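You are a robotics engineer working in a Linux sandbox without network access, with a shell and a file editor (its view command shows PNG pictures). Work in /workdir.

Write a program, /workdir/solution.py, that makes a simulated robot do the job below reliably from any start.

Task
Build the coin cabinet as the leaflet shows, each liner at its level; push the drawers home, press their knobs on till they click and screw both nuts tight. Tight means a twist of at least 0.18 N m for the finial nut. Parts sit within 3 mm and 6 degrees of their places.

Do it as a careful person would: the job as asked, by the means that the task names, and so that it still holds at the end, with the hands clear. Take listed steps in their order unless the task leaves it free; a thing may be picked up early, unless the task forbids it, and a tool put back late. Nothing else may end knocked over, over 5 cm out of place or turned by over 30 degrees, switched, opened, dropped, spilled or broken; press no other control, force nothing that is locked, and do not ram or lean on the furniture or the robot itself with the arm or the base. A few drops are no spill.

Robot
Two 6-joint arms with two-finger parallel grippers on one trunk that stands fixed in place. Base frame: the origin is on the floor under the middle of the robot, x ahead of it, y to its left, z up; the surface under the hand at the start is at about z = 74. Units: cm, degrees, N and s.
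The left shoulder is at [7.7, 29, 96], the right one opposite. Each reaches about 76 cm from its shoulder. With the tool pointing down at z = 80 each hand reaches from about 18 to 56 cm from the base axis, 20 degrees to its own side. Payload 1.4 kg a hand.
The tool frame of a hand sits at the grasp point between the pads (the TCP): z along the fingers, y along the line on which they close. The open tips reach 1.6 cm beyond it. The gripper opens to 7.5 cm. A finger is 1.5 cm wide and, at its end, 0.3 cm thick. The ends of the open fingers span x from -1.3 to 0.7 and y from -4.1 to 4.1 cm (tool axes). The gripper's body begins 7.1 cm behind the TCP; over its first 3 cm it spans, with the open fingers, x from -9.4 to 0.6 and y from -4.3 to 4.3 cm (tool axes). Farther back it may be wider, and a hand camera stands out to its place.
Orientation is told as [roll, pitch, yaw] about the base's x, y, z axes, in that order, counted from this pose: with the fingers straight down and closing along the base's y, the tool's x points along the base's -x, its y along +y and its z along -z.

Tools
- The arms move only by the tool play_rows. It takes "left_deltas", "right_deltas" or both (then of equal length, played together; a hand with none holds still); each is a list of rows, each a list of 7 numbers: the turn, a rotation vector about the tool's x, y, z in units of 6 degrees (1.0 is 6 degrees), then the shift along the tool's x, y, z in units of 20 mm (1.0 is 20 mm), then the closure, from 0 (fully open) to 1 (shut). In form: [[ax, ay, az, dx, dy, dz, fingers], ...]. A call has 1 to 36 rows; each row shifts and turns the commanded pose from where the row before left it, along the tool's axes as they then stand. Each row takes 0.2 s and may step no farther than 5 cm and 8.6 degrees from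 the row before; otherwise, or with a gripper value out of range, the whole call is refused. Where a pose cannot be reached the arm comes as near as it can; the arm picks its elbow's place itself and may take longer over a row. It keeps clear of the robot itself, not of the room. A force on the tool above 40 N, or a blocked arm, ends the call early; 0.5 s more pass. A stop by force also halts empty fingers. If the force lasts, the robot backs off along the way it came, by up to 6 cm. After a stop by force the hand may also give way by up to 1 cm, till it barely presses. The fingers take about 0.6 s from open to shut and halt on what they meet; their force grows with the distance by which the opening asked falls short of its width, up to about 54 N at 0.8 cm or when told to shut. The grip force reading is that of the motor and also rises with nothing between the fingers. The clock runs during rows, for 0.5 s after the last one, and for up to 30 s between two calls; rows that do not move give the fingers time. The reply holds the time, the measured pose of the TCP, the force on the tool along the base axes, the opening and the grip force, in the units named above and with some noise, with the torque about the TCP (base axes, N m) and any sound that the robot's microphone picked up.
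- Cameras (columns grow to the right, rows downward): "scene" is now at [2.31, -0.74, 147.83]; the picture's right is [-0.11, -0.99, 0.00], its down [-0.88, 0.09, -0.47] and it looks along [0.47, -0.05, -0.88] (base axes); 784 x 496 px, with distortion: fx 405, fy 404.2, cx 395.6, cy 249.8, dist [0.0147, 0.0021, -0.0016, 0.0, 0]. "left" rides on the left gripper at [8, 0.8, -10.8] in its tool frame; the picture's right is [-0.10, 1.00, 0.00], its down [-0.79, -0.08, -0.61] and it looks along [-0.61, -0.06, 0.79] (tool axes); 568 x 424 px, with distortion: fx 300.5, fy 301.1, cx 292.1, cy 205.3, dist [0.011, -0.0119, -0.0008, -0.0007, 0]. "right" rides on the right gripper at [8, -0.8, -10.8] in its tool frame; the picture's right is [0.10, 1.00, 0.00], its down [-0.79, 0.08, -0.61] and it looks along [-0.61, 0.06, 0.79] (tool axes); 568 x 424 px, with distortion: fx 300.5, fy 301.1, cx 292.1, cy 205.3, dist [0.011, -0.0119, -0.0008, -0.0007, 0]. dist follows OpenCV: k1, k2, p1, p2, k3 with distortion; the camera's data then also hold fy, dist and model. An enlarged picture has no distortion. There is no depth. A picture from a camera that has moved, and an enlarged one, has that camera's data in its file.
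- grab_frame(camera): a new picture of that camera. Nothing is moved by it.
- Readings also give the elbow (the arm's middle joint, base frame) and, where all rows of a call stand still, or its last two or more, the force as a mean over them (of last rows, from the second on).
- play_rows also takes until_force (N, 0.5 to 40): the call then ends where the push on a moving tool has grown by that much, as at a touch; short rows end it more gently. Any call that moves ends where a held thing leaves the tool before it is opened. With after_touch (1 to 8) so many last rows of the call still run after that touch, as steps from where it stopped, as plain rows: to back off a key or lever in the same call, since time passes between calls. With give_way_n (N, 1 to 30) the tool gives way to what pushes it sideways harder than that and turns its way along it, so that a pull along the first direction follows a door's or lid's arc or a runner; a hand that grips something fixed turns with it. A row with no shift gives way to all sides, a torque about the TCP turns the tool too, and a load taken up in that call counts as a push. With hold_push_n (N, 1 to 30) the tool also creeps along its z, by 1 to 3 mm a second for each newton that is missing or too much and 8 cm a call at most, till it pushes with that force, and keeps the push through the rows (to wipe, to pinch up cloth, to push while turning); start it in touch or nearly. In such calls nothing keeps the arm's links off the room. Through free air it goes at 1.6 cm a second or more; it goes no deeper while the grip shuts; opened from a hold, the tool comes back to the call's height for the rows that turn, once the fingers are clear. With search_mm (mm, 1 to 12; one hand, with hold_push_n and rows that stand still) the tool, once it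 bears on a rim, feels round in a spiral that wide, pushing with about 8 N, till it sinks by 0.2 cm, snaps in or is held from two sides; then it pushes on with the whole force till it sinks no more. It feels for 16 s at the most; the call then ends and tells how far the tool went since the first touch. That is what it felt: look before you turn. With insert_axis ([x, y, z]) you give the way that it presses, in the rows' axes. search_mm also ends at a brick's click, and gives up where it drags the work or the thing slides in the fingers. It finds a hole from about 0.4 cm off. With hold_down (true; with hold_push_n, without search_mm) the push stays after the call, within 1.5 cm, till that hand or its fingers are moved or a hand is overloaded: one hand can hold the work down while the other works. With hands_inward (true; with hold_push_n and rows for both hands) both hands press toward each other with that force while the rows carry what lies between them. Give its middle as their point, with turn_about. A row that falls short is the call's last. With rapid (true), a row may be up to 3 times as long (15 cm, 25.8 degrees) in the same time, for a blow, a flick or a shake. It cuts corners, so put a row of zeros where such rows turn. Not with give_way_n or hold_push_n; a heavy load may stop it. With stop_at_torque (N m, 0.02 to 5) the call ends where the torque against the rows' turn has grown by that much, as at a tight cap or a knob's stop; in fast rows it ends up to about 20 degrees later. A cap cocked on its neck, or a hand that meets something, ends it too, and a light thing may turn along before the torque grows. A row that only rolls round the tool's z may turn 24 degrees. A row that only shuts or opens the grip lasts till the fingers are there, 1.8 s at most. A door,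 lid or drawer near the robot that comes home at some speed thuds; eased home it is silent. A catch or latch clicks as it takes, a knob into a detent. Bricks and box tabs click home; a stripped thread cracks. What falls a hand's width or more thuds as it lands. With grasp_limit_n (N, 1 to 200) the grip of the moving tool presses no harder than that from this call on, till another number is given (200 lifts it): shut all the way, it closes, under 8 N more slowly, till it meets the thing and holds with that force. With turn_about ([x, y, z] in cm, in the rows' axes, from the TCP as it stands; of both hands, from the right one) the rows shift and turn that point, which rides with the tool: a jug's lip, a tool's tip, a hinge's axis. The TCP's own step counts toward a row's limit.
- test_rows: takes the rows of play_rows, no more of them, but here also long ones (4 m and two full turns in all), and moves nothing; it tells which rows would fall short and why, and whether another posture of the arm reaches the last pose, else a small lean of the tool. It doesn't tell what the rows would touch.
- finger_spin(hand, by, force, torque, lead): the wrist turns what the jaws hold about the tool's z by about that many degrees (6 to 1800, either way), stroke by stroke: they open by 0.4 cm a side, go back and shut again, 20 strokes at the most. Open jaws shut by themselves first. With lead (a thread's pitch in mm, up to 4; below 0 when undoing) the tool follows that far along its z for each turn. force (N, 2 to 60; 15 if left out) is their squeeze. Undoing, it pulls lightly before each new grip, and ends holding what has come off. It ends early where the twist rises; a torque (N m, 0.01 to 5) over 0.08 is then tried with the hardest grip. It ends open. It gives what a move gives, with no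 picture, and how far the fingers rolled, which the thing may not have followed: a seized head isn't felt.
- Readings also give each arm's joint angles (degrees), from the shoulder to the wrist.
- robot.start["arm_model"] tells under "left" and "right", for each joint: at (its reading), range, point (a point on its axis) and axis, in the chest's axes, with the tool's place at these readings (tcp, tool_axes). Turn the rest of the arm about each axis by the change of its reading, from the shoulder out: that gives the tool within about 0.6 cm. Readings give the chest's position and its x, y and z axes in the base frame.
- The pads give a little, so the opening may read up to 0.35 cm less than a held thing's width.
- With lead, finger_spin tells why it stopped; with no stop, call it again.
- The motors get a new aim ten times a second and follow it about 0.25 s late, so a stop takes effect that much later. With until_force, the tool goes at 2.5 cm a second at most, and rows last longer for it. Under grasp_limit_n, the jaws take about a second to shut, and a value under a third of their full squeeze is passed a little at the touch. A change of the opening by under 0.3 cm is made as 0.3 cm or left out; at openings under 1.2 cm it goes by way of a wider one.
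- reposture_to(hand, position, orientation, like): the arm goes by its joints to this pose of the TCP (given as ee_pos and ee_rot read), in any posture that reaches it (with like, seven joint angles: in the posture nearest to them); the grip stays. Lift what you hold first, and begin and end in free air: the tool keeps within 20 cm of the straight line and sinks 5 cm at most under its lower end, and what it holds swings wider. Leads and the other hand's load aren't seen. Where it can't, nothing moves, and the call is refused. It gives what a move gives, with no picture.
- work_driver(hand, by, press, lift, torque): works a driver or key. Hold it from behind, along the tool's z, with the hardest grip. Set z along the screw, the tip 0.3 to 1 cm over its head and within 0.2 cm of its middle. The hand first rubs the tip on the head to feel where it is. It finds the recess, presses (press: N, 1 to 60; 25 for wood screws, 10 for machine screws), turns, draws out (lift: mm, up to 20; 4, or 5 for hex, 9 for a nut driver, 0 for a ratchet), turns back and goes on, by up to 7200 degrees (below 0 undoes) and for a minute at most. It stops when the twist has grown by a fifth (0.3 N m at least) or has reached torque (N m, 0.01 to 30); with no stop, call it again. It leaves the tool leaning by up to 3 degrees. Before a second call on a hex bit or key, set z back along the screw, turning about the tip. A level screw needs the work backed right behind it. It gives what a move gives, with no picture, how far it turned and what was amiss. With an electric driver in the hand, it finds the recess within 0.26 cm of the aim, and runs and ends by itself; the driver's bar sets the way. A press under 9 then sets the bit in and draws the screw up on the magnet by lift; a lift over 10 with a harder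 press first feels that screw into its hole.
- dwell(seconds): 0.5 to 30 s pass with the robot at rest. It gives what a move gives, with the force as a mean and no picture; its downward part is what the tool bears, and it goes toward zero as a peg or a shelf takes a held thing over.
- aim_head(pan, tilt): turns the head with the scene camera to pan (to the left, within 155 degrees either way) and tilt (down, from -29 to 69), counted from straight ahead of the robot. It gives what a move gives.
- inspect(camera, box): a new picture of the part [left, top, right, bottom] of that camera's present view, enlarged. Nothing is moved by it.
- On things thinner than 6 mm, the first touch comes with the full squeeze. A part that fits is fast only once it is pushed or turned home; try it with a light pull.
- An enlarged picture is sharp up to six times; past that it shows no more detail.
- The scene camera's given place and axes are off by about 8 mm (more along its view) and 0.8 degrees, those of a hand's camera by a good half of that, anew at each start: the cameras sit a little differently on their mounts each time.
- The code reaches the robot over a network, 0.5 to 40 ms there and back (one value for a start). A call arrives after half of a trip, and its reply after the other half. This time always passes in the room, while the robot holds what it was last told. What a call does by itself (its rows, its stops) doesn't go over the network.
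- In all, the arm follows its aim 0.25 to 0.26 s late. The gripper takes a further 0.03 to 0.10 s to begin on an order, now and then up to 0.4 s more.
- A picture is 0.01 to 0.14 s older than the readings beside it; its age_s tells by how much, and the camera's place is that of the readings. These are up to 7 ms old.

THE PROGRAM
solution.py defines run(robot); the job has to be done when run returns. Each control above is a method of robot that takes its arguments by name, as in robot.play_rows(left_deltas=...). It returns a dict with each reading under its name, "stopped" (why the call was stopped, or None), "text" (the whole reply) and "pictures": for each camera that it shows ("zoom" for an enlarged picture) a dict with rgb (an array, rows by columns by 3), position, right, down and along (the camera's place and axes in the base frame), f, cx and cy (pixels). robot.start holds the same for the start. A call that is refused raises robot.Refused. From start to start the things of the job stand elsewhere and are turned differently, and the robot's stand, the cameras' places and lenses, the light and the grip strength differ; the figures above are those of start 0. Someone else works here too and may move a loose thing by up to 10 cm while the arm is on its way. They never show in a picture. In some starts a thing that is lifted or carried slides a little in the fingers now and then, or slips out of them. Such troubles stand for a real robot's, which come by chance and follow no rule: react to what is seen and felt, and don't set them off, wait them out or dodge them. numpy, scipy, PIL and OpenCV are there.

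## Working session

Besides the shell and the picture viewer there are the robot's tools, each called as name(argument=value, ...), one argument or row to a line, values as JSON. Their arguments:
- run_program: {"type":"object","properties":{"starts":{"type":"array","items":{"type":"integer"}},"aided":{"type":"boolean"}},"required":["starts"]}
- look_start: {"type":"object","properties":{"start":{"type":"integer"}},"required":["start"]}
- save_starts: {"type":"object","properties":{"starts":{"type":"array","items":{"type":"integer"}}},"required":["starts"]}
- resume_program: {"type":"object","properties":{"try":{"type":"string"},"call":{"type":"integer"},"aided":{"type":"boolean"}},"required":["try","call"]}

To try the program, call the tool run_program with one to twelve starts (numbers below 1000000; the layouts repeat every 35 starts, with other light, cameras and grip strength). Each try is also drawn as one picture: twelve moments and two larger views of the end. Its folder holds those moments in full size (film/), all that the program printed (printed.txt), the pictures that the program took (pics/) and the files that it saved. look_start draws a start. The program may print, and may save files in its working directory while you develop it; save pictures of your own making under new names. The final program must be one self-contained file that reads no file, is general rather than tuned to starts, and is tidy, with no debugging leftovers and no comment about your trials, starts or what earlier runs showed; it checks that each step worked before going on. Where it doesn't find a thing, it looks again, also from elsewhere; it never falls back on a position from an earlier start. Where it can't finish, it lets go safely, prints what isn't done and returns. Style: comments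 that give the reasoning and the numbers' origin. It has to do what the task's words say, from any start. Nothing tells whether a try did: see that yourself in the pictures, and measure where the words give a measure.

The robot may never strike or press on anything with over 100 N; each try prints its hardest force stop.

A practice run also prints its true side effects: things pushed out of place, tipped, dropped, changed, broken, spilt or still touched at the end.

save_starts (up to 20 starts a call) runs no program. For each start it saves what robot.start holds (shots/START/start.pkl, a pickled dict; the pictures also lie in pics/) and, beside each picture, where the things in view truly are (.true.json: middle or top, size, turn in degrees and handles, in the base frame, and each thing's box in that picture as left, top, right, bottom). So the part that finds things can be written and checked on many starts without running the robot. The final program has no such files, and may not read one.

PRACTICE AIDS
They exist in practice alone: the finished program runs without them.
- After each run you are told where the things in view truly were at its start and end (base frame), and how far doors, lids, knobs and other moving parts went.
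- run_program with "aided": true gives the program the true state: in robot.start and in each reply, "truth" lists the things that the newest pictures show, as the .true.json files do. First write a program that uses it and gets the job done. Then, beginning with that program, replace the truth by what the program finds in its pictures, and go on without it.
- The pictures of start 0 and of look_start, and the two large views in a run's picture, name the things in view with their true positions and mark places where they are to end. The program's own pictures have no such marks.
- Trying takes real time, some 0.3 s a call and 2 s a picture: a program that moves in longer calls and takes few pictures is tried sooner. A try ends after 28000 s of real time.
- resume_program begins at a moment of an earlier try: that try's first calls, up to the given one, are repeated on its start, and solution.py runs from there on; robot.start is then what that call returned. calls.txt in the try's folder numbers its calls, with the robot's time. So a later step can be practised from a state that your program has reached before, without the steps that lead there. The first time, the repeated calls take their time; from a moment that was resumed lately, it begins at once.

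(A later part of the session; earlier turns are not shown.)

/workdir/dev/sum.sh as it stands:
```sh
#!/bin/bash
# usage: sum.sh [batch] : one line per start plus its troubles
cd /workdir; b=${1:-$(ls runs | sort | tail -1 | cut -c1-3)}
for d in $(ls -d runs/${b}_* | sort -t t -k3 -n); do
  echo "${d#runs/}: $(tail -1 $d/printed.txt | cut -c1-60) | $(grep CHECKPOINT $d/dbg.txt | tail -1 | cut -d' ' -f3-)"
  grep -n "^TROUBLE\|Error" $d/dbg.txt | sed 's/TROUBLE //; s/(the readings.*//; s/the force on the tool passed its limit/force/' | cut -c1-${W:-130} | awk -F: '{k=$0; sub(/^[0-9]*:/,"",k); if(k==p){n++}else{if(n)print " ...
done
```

run_program(
  starts=[58,61,64,67,68,35,36,37,38,39,40,41],
)

```text
start 58: the program ran to its end; ended at 2317 s after 1624 calls; force stops 0; side effects: none; picture: runs/047_start58/film.png
truly, at the start (base frame, cm): cabinet plinth middle [55.2, 9.1, 82.0], turned -102.0 degrees; cabinet side middle [58.2, 46.0, 80.8], turned -180.0 degrees; cabinet side middle [58.2, 28.0, 80.8], turned -180.0 degrees; cabinet back middle [63.7, 37.0, 80.5], turned -90.0 degrees; coin drawer middle [37.3, 44.5, 75.9], turned -90.0 degrees; dime liner middle [47.1, -9.7, 75.7], turned -90.0 degrees; coin drawer middle [37.3, 29.5, 75.9], turned -90.0 degrees; cent liner middle [35.0, -4.6, 75.7], turned -16.0 degrees; coin drawer middle [49.7, 44.5, 75.9], turned -90.0 degrees; nickel liner middle [47.1, -22.7, 75.7], turned -90.0 degrees; coin drawer middle [49.7, 29.5, 75.9], turned -90.0 degrees; quarter liner middle [33.6, -21.4, 75.7], turned 177.0 degrees; cabinet top middle [59.3, -12.3, 76.8], turned -90.0 degrees; name board middle [63.7, -29.0, 76.8], turned -90.0 degrees; drawer knob middle [34.5, -32.7, 76.1],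 turned -90.0 degrees; drawer knob middle [39.7, -32.7, 76.1], turned -90.0 degrees
truly, at the end (base frame, cm): cabinet plinth middle [44.6, 9.6, 82.0], turned -103.0 degrees; cabinet side middle [46.1, 15.7, 81.4], turned -103.0 degrees; cabinet side middle [43.3, 3.5, 81.4], turned 77.0 degrees; cabinet back middle [49.3, 8.6, 81.5], turned 77.0 degrees; coin drawer middle [44.0, 9.8, 79.9], turned -103.0 degrees; dime liner middle [44.1, 9.9, 77.1], turned -103.0 degrees; coin drawer middle [44.0, 9.8, 76.9], turned -103.0 degrees; cent liner middle [44.2, 9.8, 80.1], turned -103.0 degrees; coin drawer middle [44.0, 9.8, 85.5], turned -103.0 degrees; nickel liner middle [44.2, 9.8, 82.9], turned -103.0 degrees; coin drawer middle [44.0, 9.8, 82.7], turned -103.0 degrees; cabinet top middle [44.7, 9.6, 88.6], turned -103.0 degrees; name board middle [49.4, 8.6, 89.7], turned -103.0 degrees; drawer knob middle [38.8, 11.0, 77.0], turned 77.0 degrees; drawer knob middle [38.8, 11.0, 80.0], turned 77.0 degrees; drawer knob middle [38.8, 11.0, 85.6], turned -103.0 degrees
drawer 1: the left arm stopped in row 4 (left hand): the held thing left the tool; the commanded pose is now the measured one
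nut 2: the right arm stopped in row 5 (right hand): the held thing left the tool; the commanded pose is now the measured one
all done

start 61: the program ran to its end; ended at 2518 s after 1748 calls; force stops 0; side effects: none; picture: runs/047_start61/film.png
truly, at the start (base frame, cm): cabinet plinth middle [50.5, -7.2, 82.0], turned -11.0 degrees; cabinet side middle [53.2, 31.0, 80.8], turned 180.0 degrees; cabinet side middle [53.2, 13.0, 80.8], turned -180.0 degrees; cabinet back middle [58.7, 22.0, 80.5], turned -90.0 degrees; coin drawer middle [32.3, 29.5, 75.9], turned -90.0 degrees; dime liner middle [42.1, -24.7, 75.7], turned -90.0 degrees; coin drawer middle [32.3, 14.5, 75.9], turned -90.0 degrees; cent liner middle [31.3, -24.7, 75.7], turned -90.0 degrees; coin drawer middle [44.7, 29.5, 75.9], turned -90.0 degrees; nickel liner middle [42.1, -37.7, 75.7], turned -90.0 degrees; coin drawer middle [44.7, 14.5, 75.9], turned -90.0 degrees; quarter liner middle [28.1, -36.5, 75.7], turned -84.0 degrees; cabinet top middle [54.3, -27.3, 76.8], turned -90.0 degrees; name board middle [58.7, -44.0, 76.8], turned -90.0 degrees; drawer knob middle [27.8, -44.4, 75.7], turned 175.0 degrees; drawer knob middle [34.7, -47.7, 76.1], turned -90.0 degrees
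truly, at the end (base frame, cm): cabinet plinth middle [43.4, -6.4, 82.0], turned -98.0 degrees; cabinet side middle [44.3, -0.2, 81.4], turned -98.0 degrees; cabinet side middle [42.5, -12.6, 81.4], turned 82.0 degrees; coin drawer middle [42.7, -6.3, 79.9], turned -98.0 degrees; coin drawer middle [42.7, -6.3, 76.9], turned -98.0 degrees; coin drawer middle [42.7, -6.3, 85.5], turned -98.0 degrees; coin drawer middle [42.7, -6.4, 82.7], turned -98.0 degrees; cabinet top middle [43.3, -6.4, 88.6], turned -98.0 degrees; name board middle [48.0, -7.1, 89.7], turned -98.0 degrees; drawer knob middle [37.4, -5.6, 80.0], turned 82.0 degrees; drawer knob middle [37.4, -5.6, 77.0], turned -98.0 degrees; drawer knob middle [37.4, -5.6, 82.8], turned 82.0 degrees; drawer knob middle [37.5, -5.6, 85.6], turned -98.0 degrees; finial nut middle [44.3, 0.0, 89.7], turned 173.0 degrees; finial nut middle [42.5, -12.8, 89.7], turned -7.0 degrees; liner parts board middle [43.4, -34.9, 75.0], turned -91.0 degrees
knob 2: the knob 4 or its place is not seen
all done

start 64: the program ran to its end; ended at 2414 s after 1702 calls; force stops 0; side effects: none; picture: runs/047_start64/film.png
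truly, at the start (base frame, cm): cabinet plinth middle [58.3, 10.4, 82.0], turned -95.0 degrees; cabinet side middle [58.2, 46.0, 80.8], turned -180.0 degrees; cabinet side middle [58.2, 28.0, 80.8], turned -180.0 degrees; cabinet back middle [63.7, 37.0, 80.5], turned -90.0 degrees; coin drawer middle [37.3, 44.5, 75.9], turned -90.0 degrees; dime liner middle [47.1, -9.7, 75.7], turned -90.0 degrees; coin drawer middle [37.3, 29.5, 75.9], turned -90.0 degrees; cent liner middle [34.5, -5.4, 75.7], turned 56.0 degrees; coin drawer middle [49.7, 44.5, 75.9], turned -90.0 degrees; nickel liner middle [47.1, -22.7, 75.7], turned -90.0 degrees; coin drawer middle [49.7, 29.5, 75.9], turned -90.0 degrees; quarter liner middle [34.3, -23.8, 75.7], turned 42.0 degrees; cabinet top middle [59.3, -12.3, 76.8], turned -90.0 degrees; name board middle [63.7, -29.0, 76.8], turned -90.0 degrees; drawer knob middle [34.5, -32.7, 76.1], turned -90.0 degrees; drawer knob middle [39.7, -32.7, 76.1], turned -90.0 degrees
truly, at the end (base frame, cm): cabinet plinth middle [44.9, 8.8, 82.0], turned -101.0 degrees; cabinet side middle [46.2, 15.0, 81.4], turned -101.0 degrees; cabinet side middle [43.8, 2.7, 81.4], turned 79.0 degrees; cabinet back middle [49.6, 7.9, 81.5], turned 79.0 degrees; coin drawer middle [44.3, 9.0, 79.9], turned -101.0 degrees; dime liner middle [44.5, 8.9, 77.1], turned -101.0 degrees; coin drawer middle [44.3, 8.9, 76.9], turned -101.0 degrees; cent liner middle [44.5, 9.0, 80.1], turned -101.0 degrees; coin drawer middle [44.3, 9.0, 85.5], turned -101.0 degrees; nickel liner middle [44.5, 9.0, 82.9], turned -101.0 degrees; coin drawer middle [44.3, 9.0, 82.7], turned -101.0 degrees; cabinet top middle [44.9, 8.9, 88.6], turned -101.0 degrees; name board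 middle [49.6, 8.0, 89.7], turned -101.0 degrees; drawer knob middle [39.1, 9.9, 77.0], turned 79.0 degrees; drawer knob middle [39.1, 10.0, 82.8], turned 79.0 degrees; drawer knob middle [39.1, 10.0, 80.0], turned 79.0 degrees
all done

start 67: the program ran to its end; ended at 2420 s after 1718 calls; force stops 0; side effects: none; picture: runs/047_start67/film.png
truly, at the start (base frame, cm): cabinet plinth middle [45.6, 4.1, 82.0], turned -75.0 degrees; cabinet side middle [48.2, 41.0, 80.8], turned 180.0 degrees; cabinet side middle [48.2, 23.0, 80.8], turned -180.0 degrees; cabinet back middle [53.7, 32.0, 80.5], turned -90.0 degrees; coin drawer middle [27.3, 39.5, 75.9], turned -90.0 degrees; dime liner middle [37.1, -14.7, 75.7], turned -90.0 degrees; coin drawer middle [27.3, 24.5, 75.9], turned -90.0 degrees; cent liner middle [24.0, -11.0, 75.7], turned -118.0 degrees; coin drawer middle [39.7, 39.5, 75.9], turned -90.0 degrees; nickel liner middle [37.1, -27.7, 75.7], turned -90.0 degrees; coin drawer middle [39.7, 24.5, 75.9], turned -90.0 degrees; quarter liner middle [26.3, -27.7, 75.7], turned -90.0 degrees; cabinet top middle [49.3, -17.3, 76.8], turned -90.0 degrees; name board middle [53.7, -34.0, 76.8], turned -90.0 degrees; drawer knob middle [24.5, -37.7, 76.1], turned -90.0 degrees; drawer knob middle [32.4, -35.4, 75.7], turned 115.0 degrees
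truly, at the end (base frame, cm): cabinet plinth middle [44.8, 3.8, 82.0], turned -101.0 degrees; cabinet side middle [46.0, 10.0, 81.4], turned -101.0 degrees; cabinet side middle [43.7, -2.3, 81.4], turned 79.0 degrees; coin drawer middle [44.2, 4.0, 79.9], turned -101.0 degrees; coin drawer middle [44.1, 3.9, 76.9], turned -101.0 degrees; coin drawer middle [44.2, 4.0, 85.5], turned -101.0 degrees; coin drawer middle [44.1, 3.9, 82.7], turned -101.0 degrees; cabinet top middle [44.8, 3.8, 88.6], turned -101.0 degrees; name board middle [49.5, 2.9, 89.7], turned -101.0 degrees; drawer knob middle [38.9, 4.9, 77.0], turned -101.0 degrees; drawer knob middle [39.0, 5.0, 80.0], turned -101.0 degrees; drawer knob middle [38.9, 5.0, 85.6], turned -101.0 degrees; drawer knob middle [38.9, 4.9, 82.8], turned -101.0 degrees; finial nut middle [46.0, 10.2, 89.7], turned -44.0 degrees; finial nut middle [43.6, -2.6, 89.7], turned 150.0 degrees; drawer parts board middle [37.0, 32.1, 75.6], turned -91.0 degrees
liner 3: the blue liner is not where or as it was
knob 3: there is no room for that grip on the knob 1
knob 4: the right arm stopped in row 15 (right hand): the held thing left the tool; the commanded pose is now the measured one
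all done

start 68: the program ran to its end; ended at 2426 s after 1725 calls; force stops 0; side effects: none; picture: runs/047_start68/film.png
truly, at the start (base frame, cm): cabinet plinth middle [54.2, -4.9, 82.0], turned -156.0 degrees; cabinet side middle [58.2, 31.0, 80.8], turned 180.0 degrees; cabinet side middle [58.2, 13.0, 80.8], turned -180.0 degrees; cabinet back middle [63.7, 22.0, 80.5], turned -90.0 degrees; coin drawer middle [37.3, 29.5, 75.9], turned -90.0 degrees; dime liner middle [47.1, -24.7, 75.7], turned -90.0 degrees; coin drawer middle [37.3, 14.5, 75.9], turned -90.0 degrees; cent liner middle [36.3, -24.7, 75.7], turned -90.0 degrees; coin drawer middle [49.7, 29.5, 75.9], turned -90.0 degrees; nickel liner middle [47.1, -37.7, 75.7], turned -90.0 degrees; coin drawer middle [49.7, 14.5, 75.9], turned -90.0 degrees; quarter liner middle [36.3, -37.7, 75.7], turned -90.0 degrees; cabinet top middle [59.3, -27.3, 76.8], turned -90.0 degrees; name board middle [63.7, -44.0, 76.8], turned -90.0 degrees; drawer knob middle [46.7, -45.3, 75.7], turned 51.0 degrees; drawer knob middle [38.8, -45.3, 75.7], turned 39.0 degrees
truly, at the end (base frame, cm): cabinet plinth middle [43.2, -6.4, 82.0], turned -98.0 degrees; cabinet side middle [44.1, -0.3, 81.4], turned -98.0 degrees; cabinet side middle [42.3, -12.7, 81.4], turned 82.0 degrees; coin drawer middle [42.5, -6.4, 79.9], turned -98.0 degrees; dime liner middle [42.6, -6.4, 77.1], turned -98.0 degrees; coin drawer middle [42.5, -6.4, 76.9], turned -98.0 degrees; cent liner middle [42.7, -6.3, 80.1], turned -98.0 degrees; coin drawer middle [42.6, -6.4, 85.5], turned -98.0 degrees; nickel liner middle [42.7, -6.5, 82.9], turned 82.0 degrees; coin drawer middle [42.6, -6.4, 82.7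], turned -98.0 degrees; quarter liner middle [42.8, -6.3, 85.7], turned 82.0 degrees; cabinet top middle [43.2, -6.5, 88.6], turned -98.0 degrees; name board middle [62.1, -45.6, 76.8], turned -94.0 degrees; drawer knob middle [37.2, -5.6, 77.0], turned 82.0 degrees; drawer knob middle [37.3, -5.6, 80.0], turned 82.0 degrees; drawer knob middle [37.3, -5.6, 82.8], turned 82.0 degrees
liner 2: the red liner is not where or as it was
knob 3: the knob 2 is not seen in its place
nut 2: no hand can bring the nut 1 to its place
nut 2: no hand can bring the nut 1 to its place
nut 2: no hand can bring the nut 1 to its place
nut 2: no hand can bring the nut 1 to its place
nut 2: no hand can bring the nut 1 to its place
nut 2: no hand can bring the nut 1 to its place
nut 2: no hand can bring the nut 1 to its place
nut 2: no hand can bring the nut 1 to its place
nut 2: no hand can bring the nut 1 to its place
nut 2: no hand can bring the nut 1 to its place
not done: nut 2

start 35: the program ran to its end; ended at 2271 s after 1659 calls; force stops 0; side effects: none; picture: runs/047_start35/film.png
truly, at the start (base frame, cm): cabinet plinth middle [51.1, -2.7, 82.0], turned -92.0 degrees; cabinet side middle [52.9, 35.8, 80.8], turned 179.0 degrees; cabinet side middle [52.6, 17.8, 80.8], turned 179.0 degrees; cabinet back middle [58.2, 26.8, 80.5], turned -91.0 degrees; coin drawer middle [31.9, 34.6, 75.9], turned -91.0 degrees; dime liner middle [42.1, -19.7, 75.7], turned -90.0 degrees; coin drawer middle [31.7, 19.6, 75.9], turned -91.0 degrees; cent liner middle [28.6, -13.6, 75.7], turned -116.0 degrees; coin drawer middle [44.3, 34.5, 75.9], turned -91.0 degrees; nickel liner middle [42.1, -32.7, 75.7], turned -90.0 degrees; coin drawer middle [44.1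, 19.5, 75.9], turned -91.0 degrees; quarter liner middle [31.3, -32.7, 75.7], turned -90.0 degrees; cabinet top middle [54.3, -22.3, 76.8], turned -90.0 degrees; name board middle [58.7, -39.0, 76.8], turned -90.0 degrees; drawer knob middle [30.6, -45.1, 75.7], turned -134.0 degrees; drawer knob middle [34.7, -42.7, 76.1], turned -90.0 degrees
truly, at the end (base frame, cm): cabinet plinth middle [54.4, -0.8, 82.0], turned -70.0 degrees; cabinet side middle [52.2, 5.1, 81.4], turned -70.0 degrees; cabinet side middle [56.5, -6.7, 81.4], turned 110.0 degrees; cabinet back middle [58.9, 0.8, 81.5], turned -70.0 degrees; coin drawer middle [53.7, -1.0, 79.9], turned -70.0 degrees; dime liner middle [53.7, -1.1, 77.1], turned -71.0 degrees; coin drawer middle [53.5, -1.1, 76.9], turned -70.0 degrees; coin drawer middle [52.1, -1.6, 85.5], turned -71.0 degrees; coin drawer middle [53.0, -1.3, 82.7], turned -70.0 degrees; quarter liner middle [52.1, -1.6, 85.7], turned 109.0 degrees; cabinet top middle [54.3, -22.3, 76.8], turned -90.0 degrees; name board middle [58.7, -39.0, 76.8], turned -90.0 degrees; drawer knob middle [30.5, -45.0, 75.7], turned 136.0 degrees; drawer knob middle [48.5, -2.9, 77.0], turned -70.0 degrees; drawer knob middle [48.7, -2.8, 80.0], turned -70.0 degrees; drawer knob middle [56.8, -49.9, 74.9], turned 120.0 degrees
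back: the back is not seen in its place
drawer 1: the left arm stopped in row 6 (left hand): the held thing left the tool; the commanded pose is now the measured one
liner 4: the orange liner is not where or as it was
knob 2: knob 4 does not click
knob 2: knob 4 does not click
knob 2: knob 4 does not click
knob 2: the knob 4 is not where or as it was
knob 2: the fingers missed the plinth
knob 2: the fingers missed the plinth
knob 2: the fingers missed the plinth
knob 2: the fingers missed the plinth
knob 2: the cabinet is not seen
knob 2: the cabinet is not seen
not done: knob 2

start 36: the program ran to its end; ended at 2394 s after 1607 calls; force stops 1, the hardest at 40 N; side effects: none; picture: runs/047_start36/film.png
truly, at the start (base frame, cm): cabinet plinth middle [58.1, -1.8, 82.0], turned -89.0 degrees; cabinet side middle [58.2, 36.0, 80.8], turned -180.0 degrees; cabinet side middle [58.2, 18.0, 80.8], turned -180.0 degrees; cabinet back middle [63.7, 27.0, 80.5], turned -90.0 degrees; coin drawer middle [37.3, 34.5, 75.9], turned -90.0 degrees; dime liner middle [46.2, -22.1, 75.7], turned 94.0 degrees; coin drawer middle [37.3, 19.5, 75.9], turned -90.0 degrees; cent liner middle [36.3, -19.7, 75.7], turned -90.0 degrees; coin drawer middle [49.7, 34.5, 75.9], turned -90.0 degrees; nickel liner middle [46.6, -34.8, 75.7], turned 93.0 degrees; coin drawer middle [49.7, 19.5, 75.9], turned -90.0 degrees; quarter liner middle [35.0, -34.3, 75.7], turned -107.0 degrees; cabinet top middle [59.3, -22.3, 76.8], turned -90.0 degrees; name board middle [63.7, -39.0, 76.8], turned -90.0 degrees; drawer knob middle [34.5, -42.7, 76.1], turned -90.0 degrees; drawer knob middle [39.7, -42.7, 76.1], turned -90.0 degrees
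truly, at the end (base frame, cm): cabinet plinth middle [44.7, -1.9, 82.0], turned -94.0 degrees; cabinet side middle [45.2, 4.3, 81.4], turned -94.0 degrees; cabinet side middle [44.3, -8.2, 81.4], turned 86.0 degrees; cabinet back middle [49.5, -2.2, 81.5], turned -94.0 degrees; coin drawer middle [44.1, -1.8, 79.9], turned -94.0 degrees; coin drawer middle [44.1, -1.9, 76.9], turned -94.0 degrees; coin drawer middle [44.1, -1.8, 85.5], turned -94.0 degrees; coin drawer middle [44.1, -1.9, 82.7], turned -94.0 degrees; cabinet top middle [44.7, -1.9, 88.6], turned -94.0 degrees; name board middle [49.5, -2.2, 89.7], turned -94.0 degrees; drawer knob middle [38.7, -1.5, 77.0], turned -93.0 degrees; drawer knob middle [38.7, -1.5, 80.0], turned 86.0 degrees; drawer knob middle [38.8, -1.5, 85.6], turned 86.0 degrees; drawer knob middle [38.7, -1.5, 82.8], turned 86.0 degrees; finial nut middle [45.2, 4.6, 89.7], turned -58.0 degrees; finial nut middle [44.3, -8.4, 89.7], turned -25.0 degrees
knob 4: the knob 1 is not where or as it was
all done

start 37: the program ran to its end; ended at 2348 s after 1648 calls; force stops 1, the hardest at 40 N; side effects: none; picture: runs/047_start37/film.png
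truly, at the start (base frame, cm): cabinet plinth middle [39.9, 14.0, 82.0], turned -93.0 degrees; cabinet side middle [43.2, 51.0, 80.8], turned -180.0 degrees; cabinet side middle [43.2, 33.0, 80.8], turned -180.0 degrees; cabinet back middle [48.7, 42.0, 80.5], turned -90.0 degrees; coin drawer middle [22.3, 49.5, 75.9], turned -90.0 degrees; dime liner middle [32.1, -4.7, 75.7], turned -90.0 degrees; coin drawer middle [22.3, 34.5, 75.9], turned -90.0 degrees; cent liner middle [21.0, -3.6, 75.7], turned 6.0 degrees; coin drawer middle [34.7, 49.5, 75.9], turned -90.0 degrees; nickel liner middle [32.1, -17.7, 75.7], turned -90.0 degrees; coin drawer middle [34.7, 34.5, 75.9], turned -90.0 degrees; quarter liner middle [21.3, -17.7, 75.7], turned -90.0 degrees; cabinet top middle [44.3, -7.3, 76.8], turned -90.0 degrees; name board middle [48.7, -24.0, 76.8], turned -90.0 degrees; drawer knob middle [19.5, -27.7, 76.1], turned -90.0 degrees; drawer knob middle [33.6, -26.0, 75.8], turned 126.0 degrees
truly, at the end (base frame, cm): cabinet plinth middle [43.0, 14.0, 82.0], turned -103.0 degrees; cabinet side middle [44.4, 20.1, 81.4], turned -103.0 degrees; cabinet side middle [41.6, 7.9, 81.4], turned 77.0 degrees; coin drawer middle [42.4, 14.2, 76.9], turned -103.0 degrees; coin drawer middle [42.4, 14.2, 85.5], turned -103.0 degrees; coin drawer middle [42.4, 14.2, 82.7], turned -103.0 degrees; coin drawer middle [42.4, 14.2, 79.9], turned -103.0 degrees; cabinet top middle [43.0, 14.0, 88.6], turned -103.0 degrees; name board middle [47.7, 13.0, 89.7], turned -103.0 degrees; drawer knob middle [37.2, 15.3, 80.0], turned -103.0 degrees; drawer knob middle [37.2, 15.4, 77.0], turned -103.0 degrees; drawer knob middle [37.2, 15.4, 85.6], turned 77.0 degrees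; drawer knob middle [37.2, 15.3, 82.8], turned 77.0 degrees; finial nut middle [44.5, 20.3, 89.7], turned 163.0 degrees; finial nut middle [41.6, 7.7, 89.7], turned -137.0 degrees; drawer parts board middle [33.5, 42.0, 75.6], turned -90.0 degrees
liner 2: the red liner is not where or as it was
liner 4: the orange liner is not where or as it was
knob 1: the knob 2 is not seen in its place
all done

start 38: the program ran to its end; ended at 2294 s after 1594 calls; force stops 0; side effects: none; picture: runs/047_start38/film.png
truly, at the start (base frame, cm): cabinet plinth middle [52.6, -1.6, 82.0], turned -84.0 degrees; cabinet side middle [53.2, 36.0, 80.8], turned -180.0 degrees; cabinet side middle [53.2, 18.0, 80.8], turned -180.0 degrees; cabinet back middle [58.7, 27.0, 80.5], turned -90.0 degrees; coin drawer middle [32.3, 34.5, 75.9], turned -90.0 degrees; dime liner middle [42.1, -19.7, 75.7], turned -90.0 degrees; coin drawer middle [32.3, 19.5, 75.9], turned -90.0 degrees; cent liner middle [28.0, -14.9, 75.7], turned -6.0 degrees; coin drawer middle [44.7, 34.5, 75.9], turned -90.0 degrees; nickel liner middle [42.1, -32.7, 75.7], turned -90.0 degrees; coin drawer middle [44.7, 19.5, 75.9], turned -90.0 degrees; quarter liner middle [31.3, -32.7, 75.7], turned -90.0 degrees; cabinet top middle [54.3, -22.3, 76.8], turned -90.0 degrees; name board middle [58.7, -39.0, 76.8], turned -90.0 degrees; drawer knob middle [29.5, -42.7, 76.1], turned -90.0 degrees; drawer knob middle [35.7, -40.3, 75.7], turned 171.0 degrees
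truly, at the end (base frame, cm): cabinet plinth middle [44.5, -1.3, 82.0], turned -100.0 degrees; cabinet side middle [45.7, 4.8, 81.4], turned -100.0 degrees; cabinet side middle [43.5, -7.5, 81.4], turned 80.0 degrees; cabinet back middle [49.3, -2.2, 81.5], turned -100.0 degrees; coin drawer middle [43.9, -1.2, 79.9], turned -100.0 degrees; dime liner middle [44.1, -1.2, 77.1], turned -100.0 degrees; coin drawer middle [43.9, -1.2, 76.9], turned -100.0 degrees; cent liner middle [44.0, -1.2, 80.1], turned 80.0 degrees; coin drawer middle [43.9, -1.2, 85.5], turned -100.0 degrees; nickel liner middle [44.1, -1.2, 82.9], turned 80.0 degrees; coin drawer middle [43.9, -1.2, 82.7], turned -100.0 degrees; cabinet top middle [44.5, -1.4, 88.6], turned -100.0 degrees; name board middle [49.2, -2.2, 89.7], turned -100.0 degrees; drawer knob middle [38.6, -0.2, 77.0], turned 66.0 degrees; drawer knob middle [38.7, -0.2, 82.8], turned -100.0 degrees; drawer knob middle [38.7, -0.2, 80.0], turned -100.0 degrees
liner 1: the green liner is not where or as it was
all done

start 39: the program ran to its end; ended at 2621 s after 1853 calls; force stops 0; side effects: none; picture: runs/047_start39/film.png
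truly, at the start (base frame, cm): cabinet plinth middle [49.1, 15.3, 82.0], turned -89.0 degrees; cabinet side middle [53.2, 51.0, 80.8], turned -180.0 degrees; cabinet side middle [53.2, 33.0, 80.8], turned -180.0 degrees; cabinet back middle [58.7, 42.0, 80.5], turned -90.0 degrees; coin drawer middle [32.3, 49.5, 75.9], turned -90.0 degrees; dime liner middle [42.1, -4.7, 75.7], turned -90.0 degrees; coin drawer middle [32.3, 34.5, 75.9], turned -90.0 degrees; cent liner middle [31.6, -0.6, 75.7], turned -75.0 degrees; coin drawer middle [44.7, 49.5, 75.9], turned -90.0 degrees; nickel liner middle [42.1, -17.7, 75.7], turned -90.0 degrees; coin drawer middle [44.7, 34.5, 75.9], turned -90.0 degrees; quarter liner middle [30.2, -17.4, 75.7], turned 24.0 degrees; cabinet top middle [54.3, -7.3, 76.8], turned -90.0 degrees; name board middle [58.7, -24.0, 76.8], turned -90.0 degrees; drawer knob middle [29.5, -27.7, 76.1], turned -90.0 degrees; drawer knob middle [34.7, -27.7, 76.1], turned -90.0 degrees
truly, at the end (base frame, cm): cabinet plinth middle [44.6, 13.9, 82.0], turned -100.0 degrees; cabinet side middle [45.7, 20.1, 81.4], turned -100.0 degrees; cabinet side middle [43.6, 7.7, 81.4], turned 80.0 degrees; cabinet back middle [49.3, 13.1, 81.5], turned 80.0 degrees; coin drawer middle [44.0, 14.1, 79.9], turned -100.0 degrees; dime liner middle [44.1, 14.0, 77.1], turned 81.0 degrees; coin drawer middle [43.9, 14.0, 76.9], turned -99.0 degrees; cent liner middle [44.1, 14.0, 80.1], turned 81.0 degrees; coin drawer middle [44.0, 14.0, 85.5], turned -100.0 degrees; nickel liner middle [44.1, 14.1, 82.9], turned 80.0 degrees; coin drawer middle [44.0, 14.1, 82.7], turned -100.0 degrees; cabinet top middle [44.5, 13.9, 88.6], turned -100.0 degrees; name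 board middle [49.2, 13.1, 89.7], turned -100.0 degrees; drawer knob middle [38.7, 15.0, 80.0], turned 80.0 degrees; drawer knob middle [38.6, 14.9, 77.0], turned -97.0 degrees; drawer knob middle [38.7, 14.9, 85.6], turned 80.0 degrees
drawer 4: the fingers missed the drawer 4
knob 1: the right arm has no free way
screw 1: the left arm fell short in row 2 (row 2: joint 6 at its end (1 is at the shoulder); short by 0.4 cm and 1.0 degrees)
all done

start 40: the program ran to its end; ended at 2567 s after 1815 calls; force stops 0; side effects: none; picture: runs/047_start40/film.png
truly, at the start (base frame, cm): cabinet plinth middle [52.7, -3.8, 82.0], turned -88.0 degrees; cabinet side middle [53.2, 31.0, 80.8], turned 180.0 degrees; cabinet side middle [53.2, 13.0, 80.8], turned -180.0 degrees; cabinet back middle [58.7, 22.0, 80.5], turned -90.0 degrees; coin drawer middle [32.3, 29.5, 75.9], turned -90.0 degrees; dime liner middle [42.1, -24.7, 75.7], turned -90.0 degrees; coin drawer middle [32.3, 14.5, 75.9], turned -90.0 degrees; cent liner middle [31.3, -24.7, 75.7], turned -90.0 degrees; coin drawer middle [44.7, 29.5, 75.9], turned -90.0 degrees; nickel liner middle [42.1, -37.7, 75.7], turned -90.0 degrees; coin drawer middle [44.7, 14.5, 75.9], turned -90.0 degrees; quarter liner middle [31.3, -37.7, 75.7], turned -90.0 degrees; cabinet top middle [54.3, -27.3, 76.8], turned -90.0 degrees; name board middle [58.7, -44.0, 76.8], turned -90.0 degrees; drawer knob middle [54.4, -44.0, 75.7], turned 140.0 degrees; drawer knob middle [49.8, -44.4, 75.7], turned -69.0 degrees
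truly, at the end (base frame, cm): cabinet plinth middle [43.3, -6.4, 82.0], turned -98.0 degrees; cabinet side middle [44.2, -0.2, 81.4], turned -98.0 degrees; cabinet side middle [42.4, -12.6, 81.4], turned 82.0 degrees; cabinet back middle [48.0, -7.0, 81.5], turned -98.0 degrees; coin drawer middle [42.6, -6.3, 79.9], turned -98.0 degrees; coin drawer middle [42.6, -6.2, 76.9], turned -98.0 degrees; coin drawer middle [42.7, -6.2, 85.5], turned -98.0 degrees; coin drawer middle [42.7, -6.2, 82.7], turned -98.0 degrees; cabinet top middle [43.2, -6.4, 88.6], turned -98.0 degrees; name board middle [47.9, -7.1, 89.7], turned -98.0 degrees; drawer knob middle [37.4, -5.5, 85.6], turned 82.0 degrees; drawer knob middle [37.3, -5.4, 77.0], turned -98.0 degrees; drawer knob middle [37.3, -5.5, 80.0], turned 82.0 degrees; drawer knob middle [37.4, -5.5, 82.8], turned 82.0 degrees; finial nut middle [42.4, -12.8, 89.7], turned 168.0 degrees; finial nut middle [44.2, 0.1, 89.7], turned -139.0 degrees
liner 4: the orange liner is not where or as it was
knob 2: the knob 3 is not where or as it was
knob 3: the knob 3 is not where or as it was
all done

start 41: the program ran to its end; ended at 2303 s after 1568 calls; force stops 0; side effects: none; picture: runs/047_start41/film.png
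truly, at the start (base frame, cm): cabinet plinth middle [51.8, 9.2, 82.0], turned -95.0 degrees; cabinet side middle [53.2, 46.0, 80.8], turned 180.0 degrees; cabinet side middle [53.2, 28.0, 80.8], turned -180.0 degrees; cabinet back middle [58.7, 37.0, 80.5], turned -90.0 degrees; coin drawer middle [32.3, 44.5, 75.9], turned -90.0 degrees; dime liner middle [41.7, -8.8, 75.7], turned -88.0 degrees; coin drawer middle [32.3, 29.5, 75.9], turned -90.0 degrees; cent liner middle [30.9, -9.2, 75.7], turned -88.0 degrees; coin drawer middle [44.7, 44.5, 75.9], turned -90.0 degrees; nickel liner middle [42.2, -21.8, 75.7], turned -88.0 degrees; coin drawer middle [44.7, 29.5, 75.9], turned -90.0 degrees; quarter liner middle [31.4, -22.2, 75.7], turned -88.0 degrees; cabinet top middle [54.0, -11.0, 76.8], turned -88.0 degrees; name board middle [59.0, -27.6, 76.8], turned -88.0 degrees; drawer knob middle [32.5, -32.0, 75.7], turned -7.0 degrees; drawer knob middle [35.1, -32.1, 76.1], turned -88.0 degrees
truly, at the end (base frame, cm): cabinet plinth middle [43.6, 8.8, 82.0], turned -100.0 degrees; cabinet side middle [44.7, 15.0, 81.4], turned -100.0 degrees; cabinet side middle [42.6, 2.6, 81.4], turned 80.0 degrees; cabinet back middle [48.3, 8.0, 81.5], turned 80.0 degrees; coin drawer middle [42.9, 8.9, 79.9], turned -99.0 degrees; dime liner middle [43.2, 9.0, 77.1], turned -100.0 degrees; coin drawer middle [43.0, 9.0, 76.9], turned -100.0 degrees; cent liner middle [43.1, 8.9, 80.1], turned 81.0 degrees; coin drawer middle [43.0, 9.0, 85.5], turned -100.0 degrees; nickel liner middle [43.1, 8.9, 82.9], turned -99.0 degrees; coin drawer middle [43.0, 8.9, 82.7], turned -100.0 degrees; cabinet top middle [43.6, 8.8, 88.6], turned -99.0 degrees; name board middle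 [48.4, 8.1, 89.7], turned -99.0 degrees; drawer knob middle [37.7, 9.8, 85.6], turned -100.0 degrees; drawer knob middle [37.7, 9.9, 77.0], turned -100.0 degrees; drawer knob middle [37.7, 9.8, 82.8], turned -100.0 degrees
liner 3: the blue liner is not where or as it was
all done
```

```bash
cd /workdir; dev/sum.sh 047 | cut -c1-200; cat dev/l
```

```text
047_start35: not done: knob 2 | end call 1657 real 4057 t 2241.4
   325:back the back is not seen in its place 
   440:drawer 1 the left arm stopped in row 6 (left hand): the held thing left the tool; the commanded pose is now the measured one 
   826:liner 4 the orange liner is not where or as it was 
   1143:knob 2 knob 4 does not click 
     +2
   1572:knob 2 the knob 4 is not where or as it was 
   1594:knob 2 the fingers missed the plinth 
     +3
   1889:knob 2 the cabinet is not seen 
     +1
047_start36: all done | end call 1604 real 4089 t 2386.2
   1111:knob 4 the knob 1 is not where or as it was 
047_start37: all done | end call 1645 real 4262 t 2338.9
   461:liner 2 the red liner is not where or as it was 
   729:liner 4 the orange liner is not where or as it was 
   1010:knob 1 the knob 2 is not seen in its place 
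047_start38: all done | end call 1590 real 3924 t 2283.9
   337:liner 1 the green liner is not where or as it was 
047_start39: all done | end call 1849 real 4353 t 2611.4
   953:drawer 4 the fingers missed the drawer 4 
   1125:knob 1 the right arm has no free way 
   1417:screw 1 the left arm fell short in row 2 (row 2: joint 6 at its end (1 is at the shoulder); short by 0.4 cm and 1.0 degrees) 
047_start40: all done | end call 1811 real 4238 t 2557.7
   740:liner 4 the orange liner is not where or as it was 
   1090:knob 2 the knob 3 is not where or as it was 
   1223:knob 3 the knob 3 is not where or as it was 
047_start41: all done | end call 1564 real 4010 t 2293.2
   620:liner 3 the blue liner is not where or as it was 
047_start58: all done | end call 1620 real 3845 t 2308.4
   442:drawer 1 the left arm stopped in row 4 (left hand): the held thing left the tool; the commanded pose is now the measured one 
   1261:nut 2 the right arm stopped in row 5 (right hand): the held thing left the tool; the commanded pose is now the measured one 
047_start61: all done | end call 1744 real 4298 t 2508.7
   1013:knob 2 the knob 4 or its place is not seen 
047_start64: all done | end call 1698 real 4097 t 2404.8
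047_start67: all done | end call 1715 real 4115 t 2412.3
   671:liner 3 the blue liner is not where or as it was 
   1055:knob 3 there is no room for that grip on the knob 1 
   1169:knob 4 the right arm stopped in row 15 (right hand): the held thing left the tool; the commanded pose is now the measured one
047_start68: not done: nut 2 | end call 1706 real 4160 t 2381.0
   532:liner 2 the red liner is not where or as it was 
   1147:knob 3 the knob 2 is not seen in its place 
   1424:nut 2 no hand can bring the nut 1 to its place 
     +9
#!/bin/bash
# usage: l run from to : lines of a log, without the small print (A=1: with it)
d=$(ls -d /workdir/runs/$1 | tail -1); f='^travel\|   step\|^ closed\|^      [a-z]\|spot \|brass '; [ -n "$A" ] && f='^$'
awk -v a=$2 -v b=$3 'NR>=a&&NR<=b{print NR" "$0}' $d/dbg.txt | sed 's/np.float64//g; s/  */ /2g' | while IFS= read -r l; do echo "$l"; done | awk -v w=${W:-170} '{print substr($0,1,w)}' > /tmp/l.txt
if [ -n "$A" ]; then cat /tmp/l.txt; else awk -v a=$2 -v b=$3 'NR>=a&&NR<=b && !/^travel|   step|^ closed|^      [a-z]|spot |brass /{print NR}' $d/dbg.txt | while read n; do grep "^$n " /tmp/l.txt; done; fi
```

```bash
cd /workdir; W=190 dev/l 047_start35 "knob 2" "end" | head -150
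```

```text
awk: fatal: cannot open file `-v' for reading: No such file or directory
awk: fatal: cannot open file `-v' for reading: No such file or directory
```

```bash
cd /workdir; grep -n CHECKPOINT runs/047_start35/dbg.txt | tail -4; W=170 dev/l 047_start35 1020 1260
```

```text
955:=== CHECKPOINT push 4 call 951 real 2169 t 1241.0
972:=== CHECKPOINT knob 1 call 965 real 2236 t 1270.8
1019:=== CHECKPOINT knob 2 call 1018 real 2468 t 1353.4
2002:=== CHECKPOINT end call 1657 real 4057 t 2241.4
1020 cabinet 1.0107851175148992 4.487462783839481
1021 choose {1: (-7.0221010468144955), 2: (-6.109593135873547), 3: (-1.11960593751044)}
1022 TAKE knob 4 right score -1.1 tcp [0.96 0. 2.26] z [-0.64 0. -0.77] x [-0.77 0. 0.64] to (array([38.65, -0.76, 79.92]), -97)
1025  look #101 c1024 True [0.93] right [ 0.08 -0.1 -0.02 -0.25 0.01 -0.24] 
1027  at grip, miss [-0.03 0.04 -0.06 0.1 0.16 0.03] opening 3.60
1029 PUT knob 4 right [38.6 -0.78 79.92] 0
1031  watch left from [-6.57 23.05 4.51] sine 0.95 [(0.21), (0.6), (0.44)]
1033  look #102 c1038 True [0.9, 0.7, 0.89] right [-0.1 0.16 -0.21 -0.05 -0.12 0.37] left [ 0.09 -0.01 -0.17 0.05 -0.19 0.04] 
1037   line up: miss 1.28 [-1.21 0.17 -0.34 -0.14 -0.64 0.86]
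1038  look #103 c1047 True [0.89, 0.82, 0.89] right [-0.05 0. -0.06 -0.04 0.47 0.06] left [-0.08 -0.03 -0. -0.02 0.12 -0.02] 
1042   line up: miss 0.11 [ 0.05 0.03 -0.07 -0.03 0.74 -0.24]
1055  look #104 c1064 True [0.89, 0.87, 0.89] right [-0.09 0.13 0.07 0. 0.26 0.28] left [-0. -0.04 0. -0.04 0.03 -0.01] 
1059   pin: depth 0.07 astray 0.07 drawer out -0.04
1060   press 2 [ 0.06 0.01 -0.13] [-10.5 -0.9 4.2] 
1061   press 4 [ 0.06 -0.02 -0.18] [-11.5 0. 4.1] 
1062   press 6 [ 0.06 -0.02 -0.18] [-11.1 3.4 7.8] 
1063   press 8 [ 0.04 -0.06 -0.23] [-15. -2.5 7.6] 
1064   press 10 [ 0.04 -0.15 -0.57] [-11.3 3.8 9. ] 
1065   press 12 [ 0.11 -0.16 -0.87] [-11.2 1.2 4.2] 
1066   press 14 [ 0.08 -0.15 -1.09] [-8.4 2.6 4.2] 
1067  look #105 c1079 True [0.83, 0.7, 0.84] right [ 0.13 -0.16 -0.09 -0.21 -0.09 -0.27] left [-0.08 0.01 -0.01 -0.01 0.08 -0.07] 
1071   drawn out True -0.006126029744287109
1072  look #106 c1087 True [0.85, 0.71, 0.89] right [-0.13 -0.1 -0.07 0.04 0.25 -0.23] left [ 0.03 0.03 -0.02 -0.02 -0.09 0.03] 
1076  placed knob 4 True off 0.07 [ 0.03 -0. -0.02 0.21 -2.4 0.41]
1077 push home 1.844677183946331
1078 GRIP left -0.8226928641536371 [-1.49 -0. 0.99] z [ 0.5 0. -0.87] x [-0.87 0. -0.5 ]
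1081  look #107 c1092 True [0.82, 0.72, 0.83] left [-0.14 -0.15 0.02 -0.18 0.18 -0.28] 
1086  pushed [-0.04 0.02 -0.02 0.1 0.47 -0.05] [-2.2 2.9 2. ]
1087   press 2 [ 0.08 0.04 -0.02] [-5.3 1.5 1.9] 
1088   press 4 [ 0.12 -0.01 0. ] [-5.1 2.7 1. ] 
1089   press 6 [0.17 0.05 0.02] [-3.7 -2.3 2.6] 
1090   press 8 [ 0.24 -0.05 0.08] [-8.3 1.4 1. ] 
1091   press 10 [ 0.28 -0.03 0.02] [-11.2 3.1 2.4] 
1092   press 12 [0.34 0.19 0.1 ] [-7.8 -2.6 1.8] 
1093   press 14 [0.32 0.45 0.03] [-8.9 1.4 1.8] 
1094   press 16 [0.68 0.29 0.11] [-8.1 -0.4 1.8] 
1095   press 18 [ 1.32 -0.17 0.26] [-13.8 6.2 0.6] 
1096  look #108 c1112 True [0.8, 0.76, 0.82] left [-0.01 -0.01 -0.06 -0.06 0.15 0.11] 
1101 push home 0.0750045392825669
1102 GRIP left -0.424579405842836 [-1.79 -0. 0.11] z [ 0.87 0. -0.5 ] x [-0.5 0. -0.87]
1104  look #109 c1116 True [0.86, 0.76, 0.86] left [-0.09 -0.15 -0.05 0.03 0.2 -0.5 ] 
1109  pushed [ 0.09 0.01 -0.18 0.39 0.64 -0.31] [-5. 0.9 1.2]
1110   press 2 [ 0.02 -0.03 0.06] [-5. -0.2 0. ] 
1111   press 4 [0.1 0. 0.04] [-8.7 0.4 1.8] 
1112   press 6 [0.13 0.03 0. ] [-8.6 0.1 0.5] 
1113   press 8 [0.4 0.24 0.12] [-9. 1. -0.2] 
1114   press 10 [0.67 0.03 0.23] [-9. 1.2 1.1] 
1115   press 12 [ 0.98 -0.04 0.48] [-9.3 2.6 0.8] 
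1116  look #110 c1135 True [0.86, 0.82, 0.87] left [-0.05 0.04 -0.06 0.07 0.03 -0.02] 
1121 push home -0.004074841069730439
1122 GRIP left -0.4244019708038088 [-1.79 -0. 0.11] z [ 0.87 0. -0.5 ] x [-0.5 0. -0.87]
1124  look #111 c1139 True [0.85, 0.85, 0.86] left [-0.04 -0.09 0.02 -0.06 -0.01 -0.21] 
1129  pushed [ 0.34 0.01 -0.35 0.48 0.91 -0.38] [-4.5 3. -2.9]
1130   press 2 [0.02 0.1 0.02] [-4.7 -1.2 -2.6] 
1131   press 4 [0.05 0.04 0.06] [-6. 1.5 -5.8] 
1132   press 6 [0.17 0.04 0.1 ] [-5.4 0.6 -5.8] 
1133   press 8 [0.35 0.34 0.12] [-5.1 0.6 -2.1] 
1134   press 10 [ 0.71 -0.05 0.39] [-6.4 4.8 -2.7] 
1135   press 12 [0.84 0.04 0.22] [-5.3 -0.4 -3.7] 
1136   press 14 [1.77 0.17 1.09] [-2.5 3.9 -2.2] 
1137  look #112 c1159 True [0.78, 0.43, 0.76] left [ 0.03 0.11 -0.11 0.06 0.17 0.12] 
1142 push home 0.15655576613539068
1143 TROUBLE knob 2 knob 4 does not click 
```

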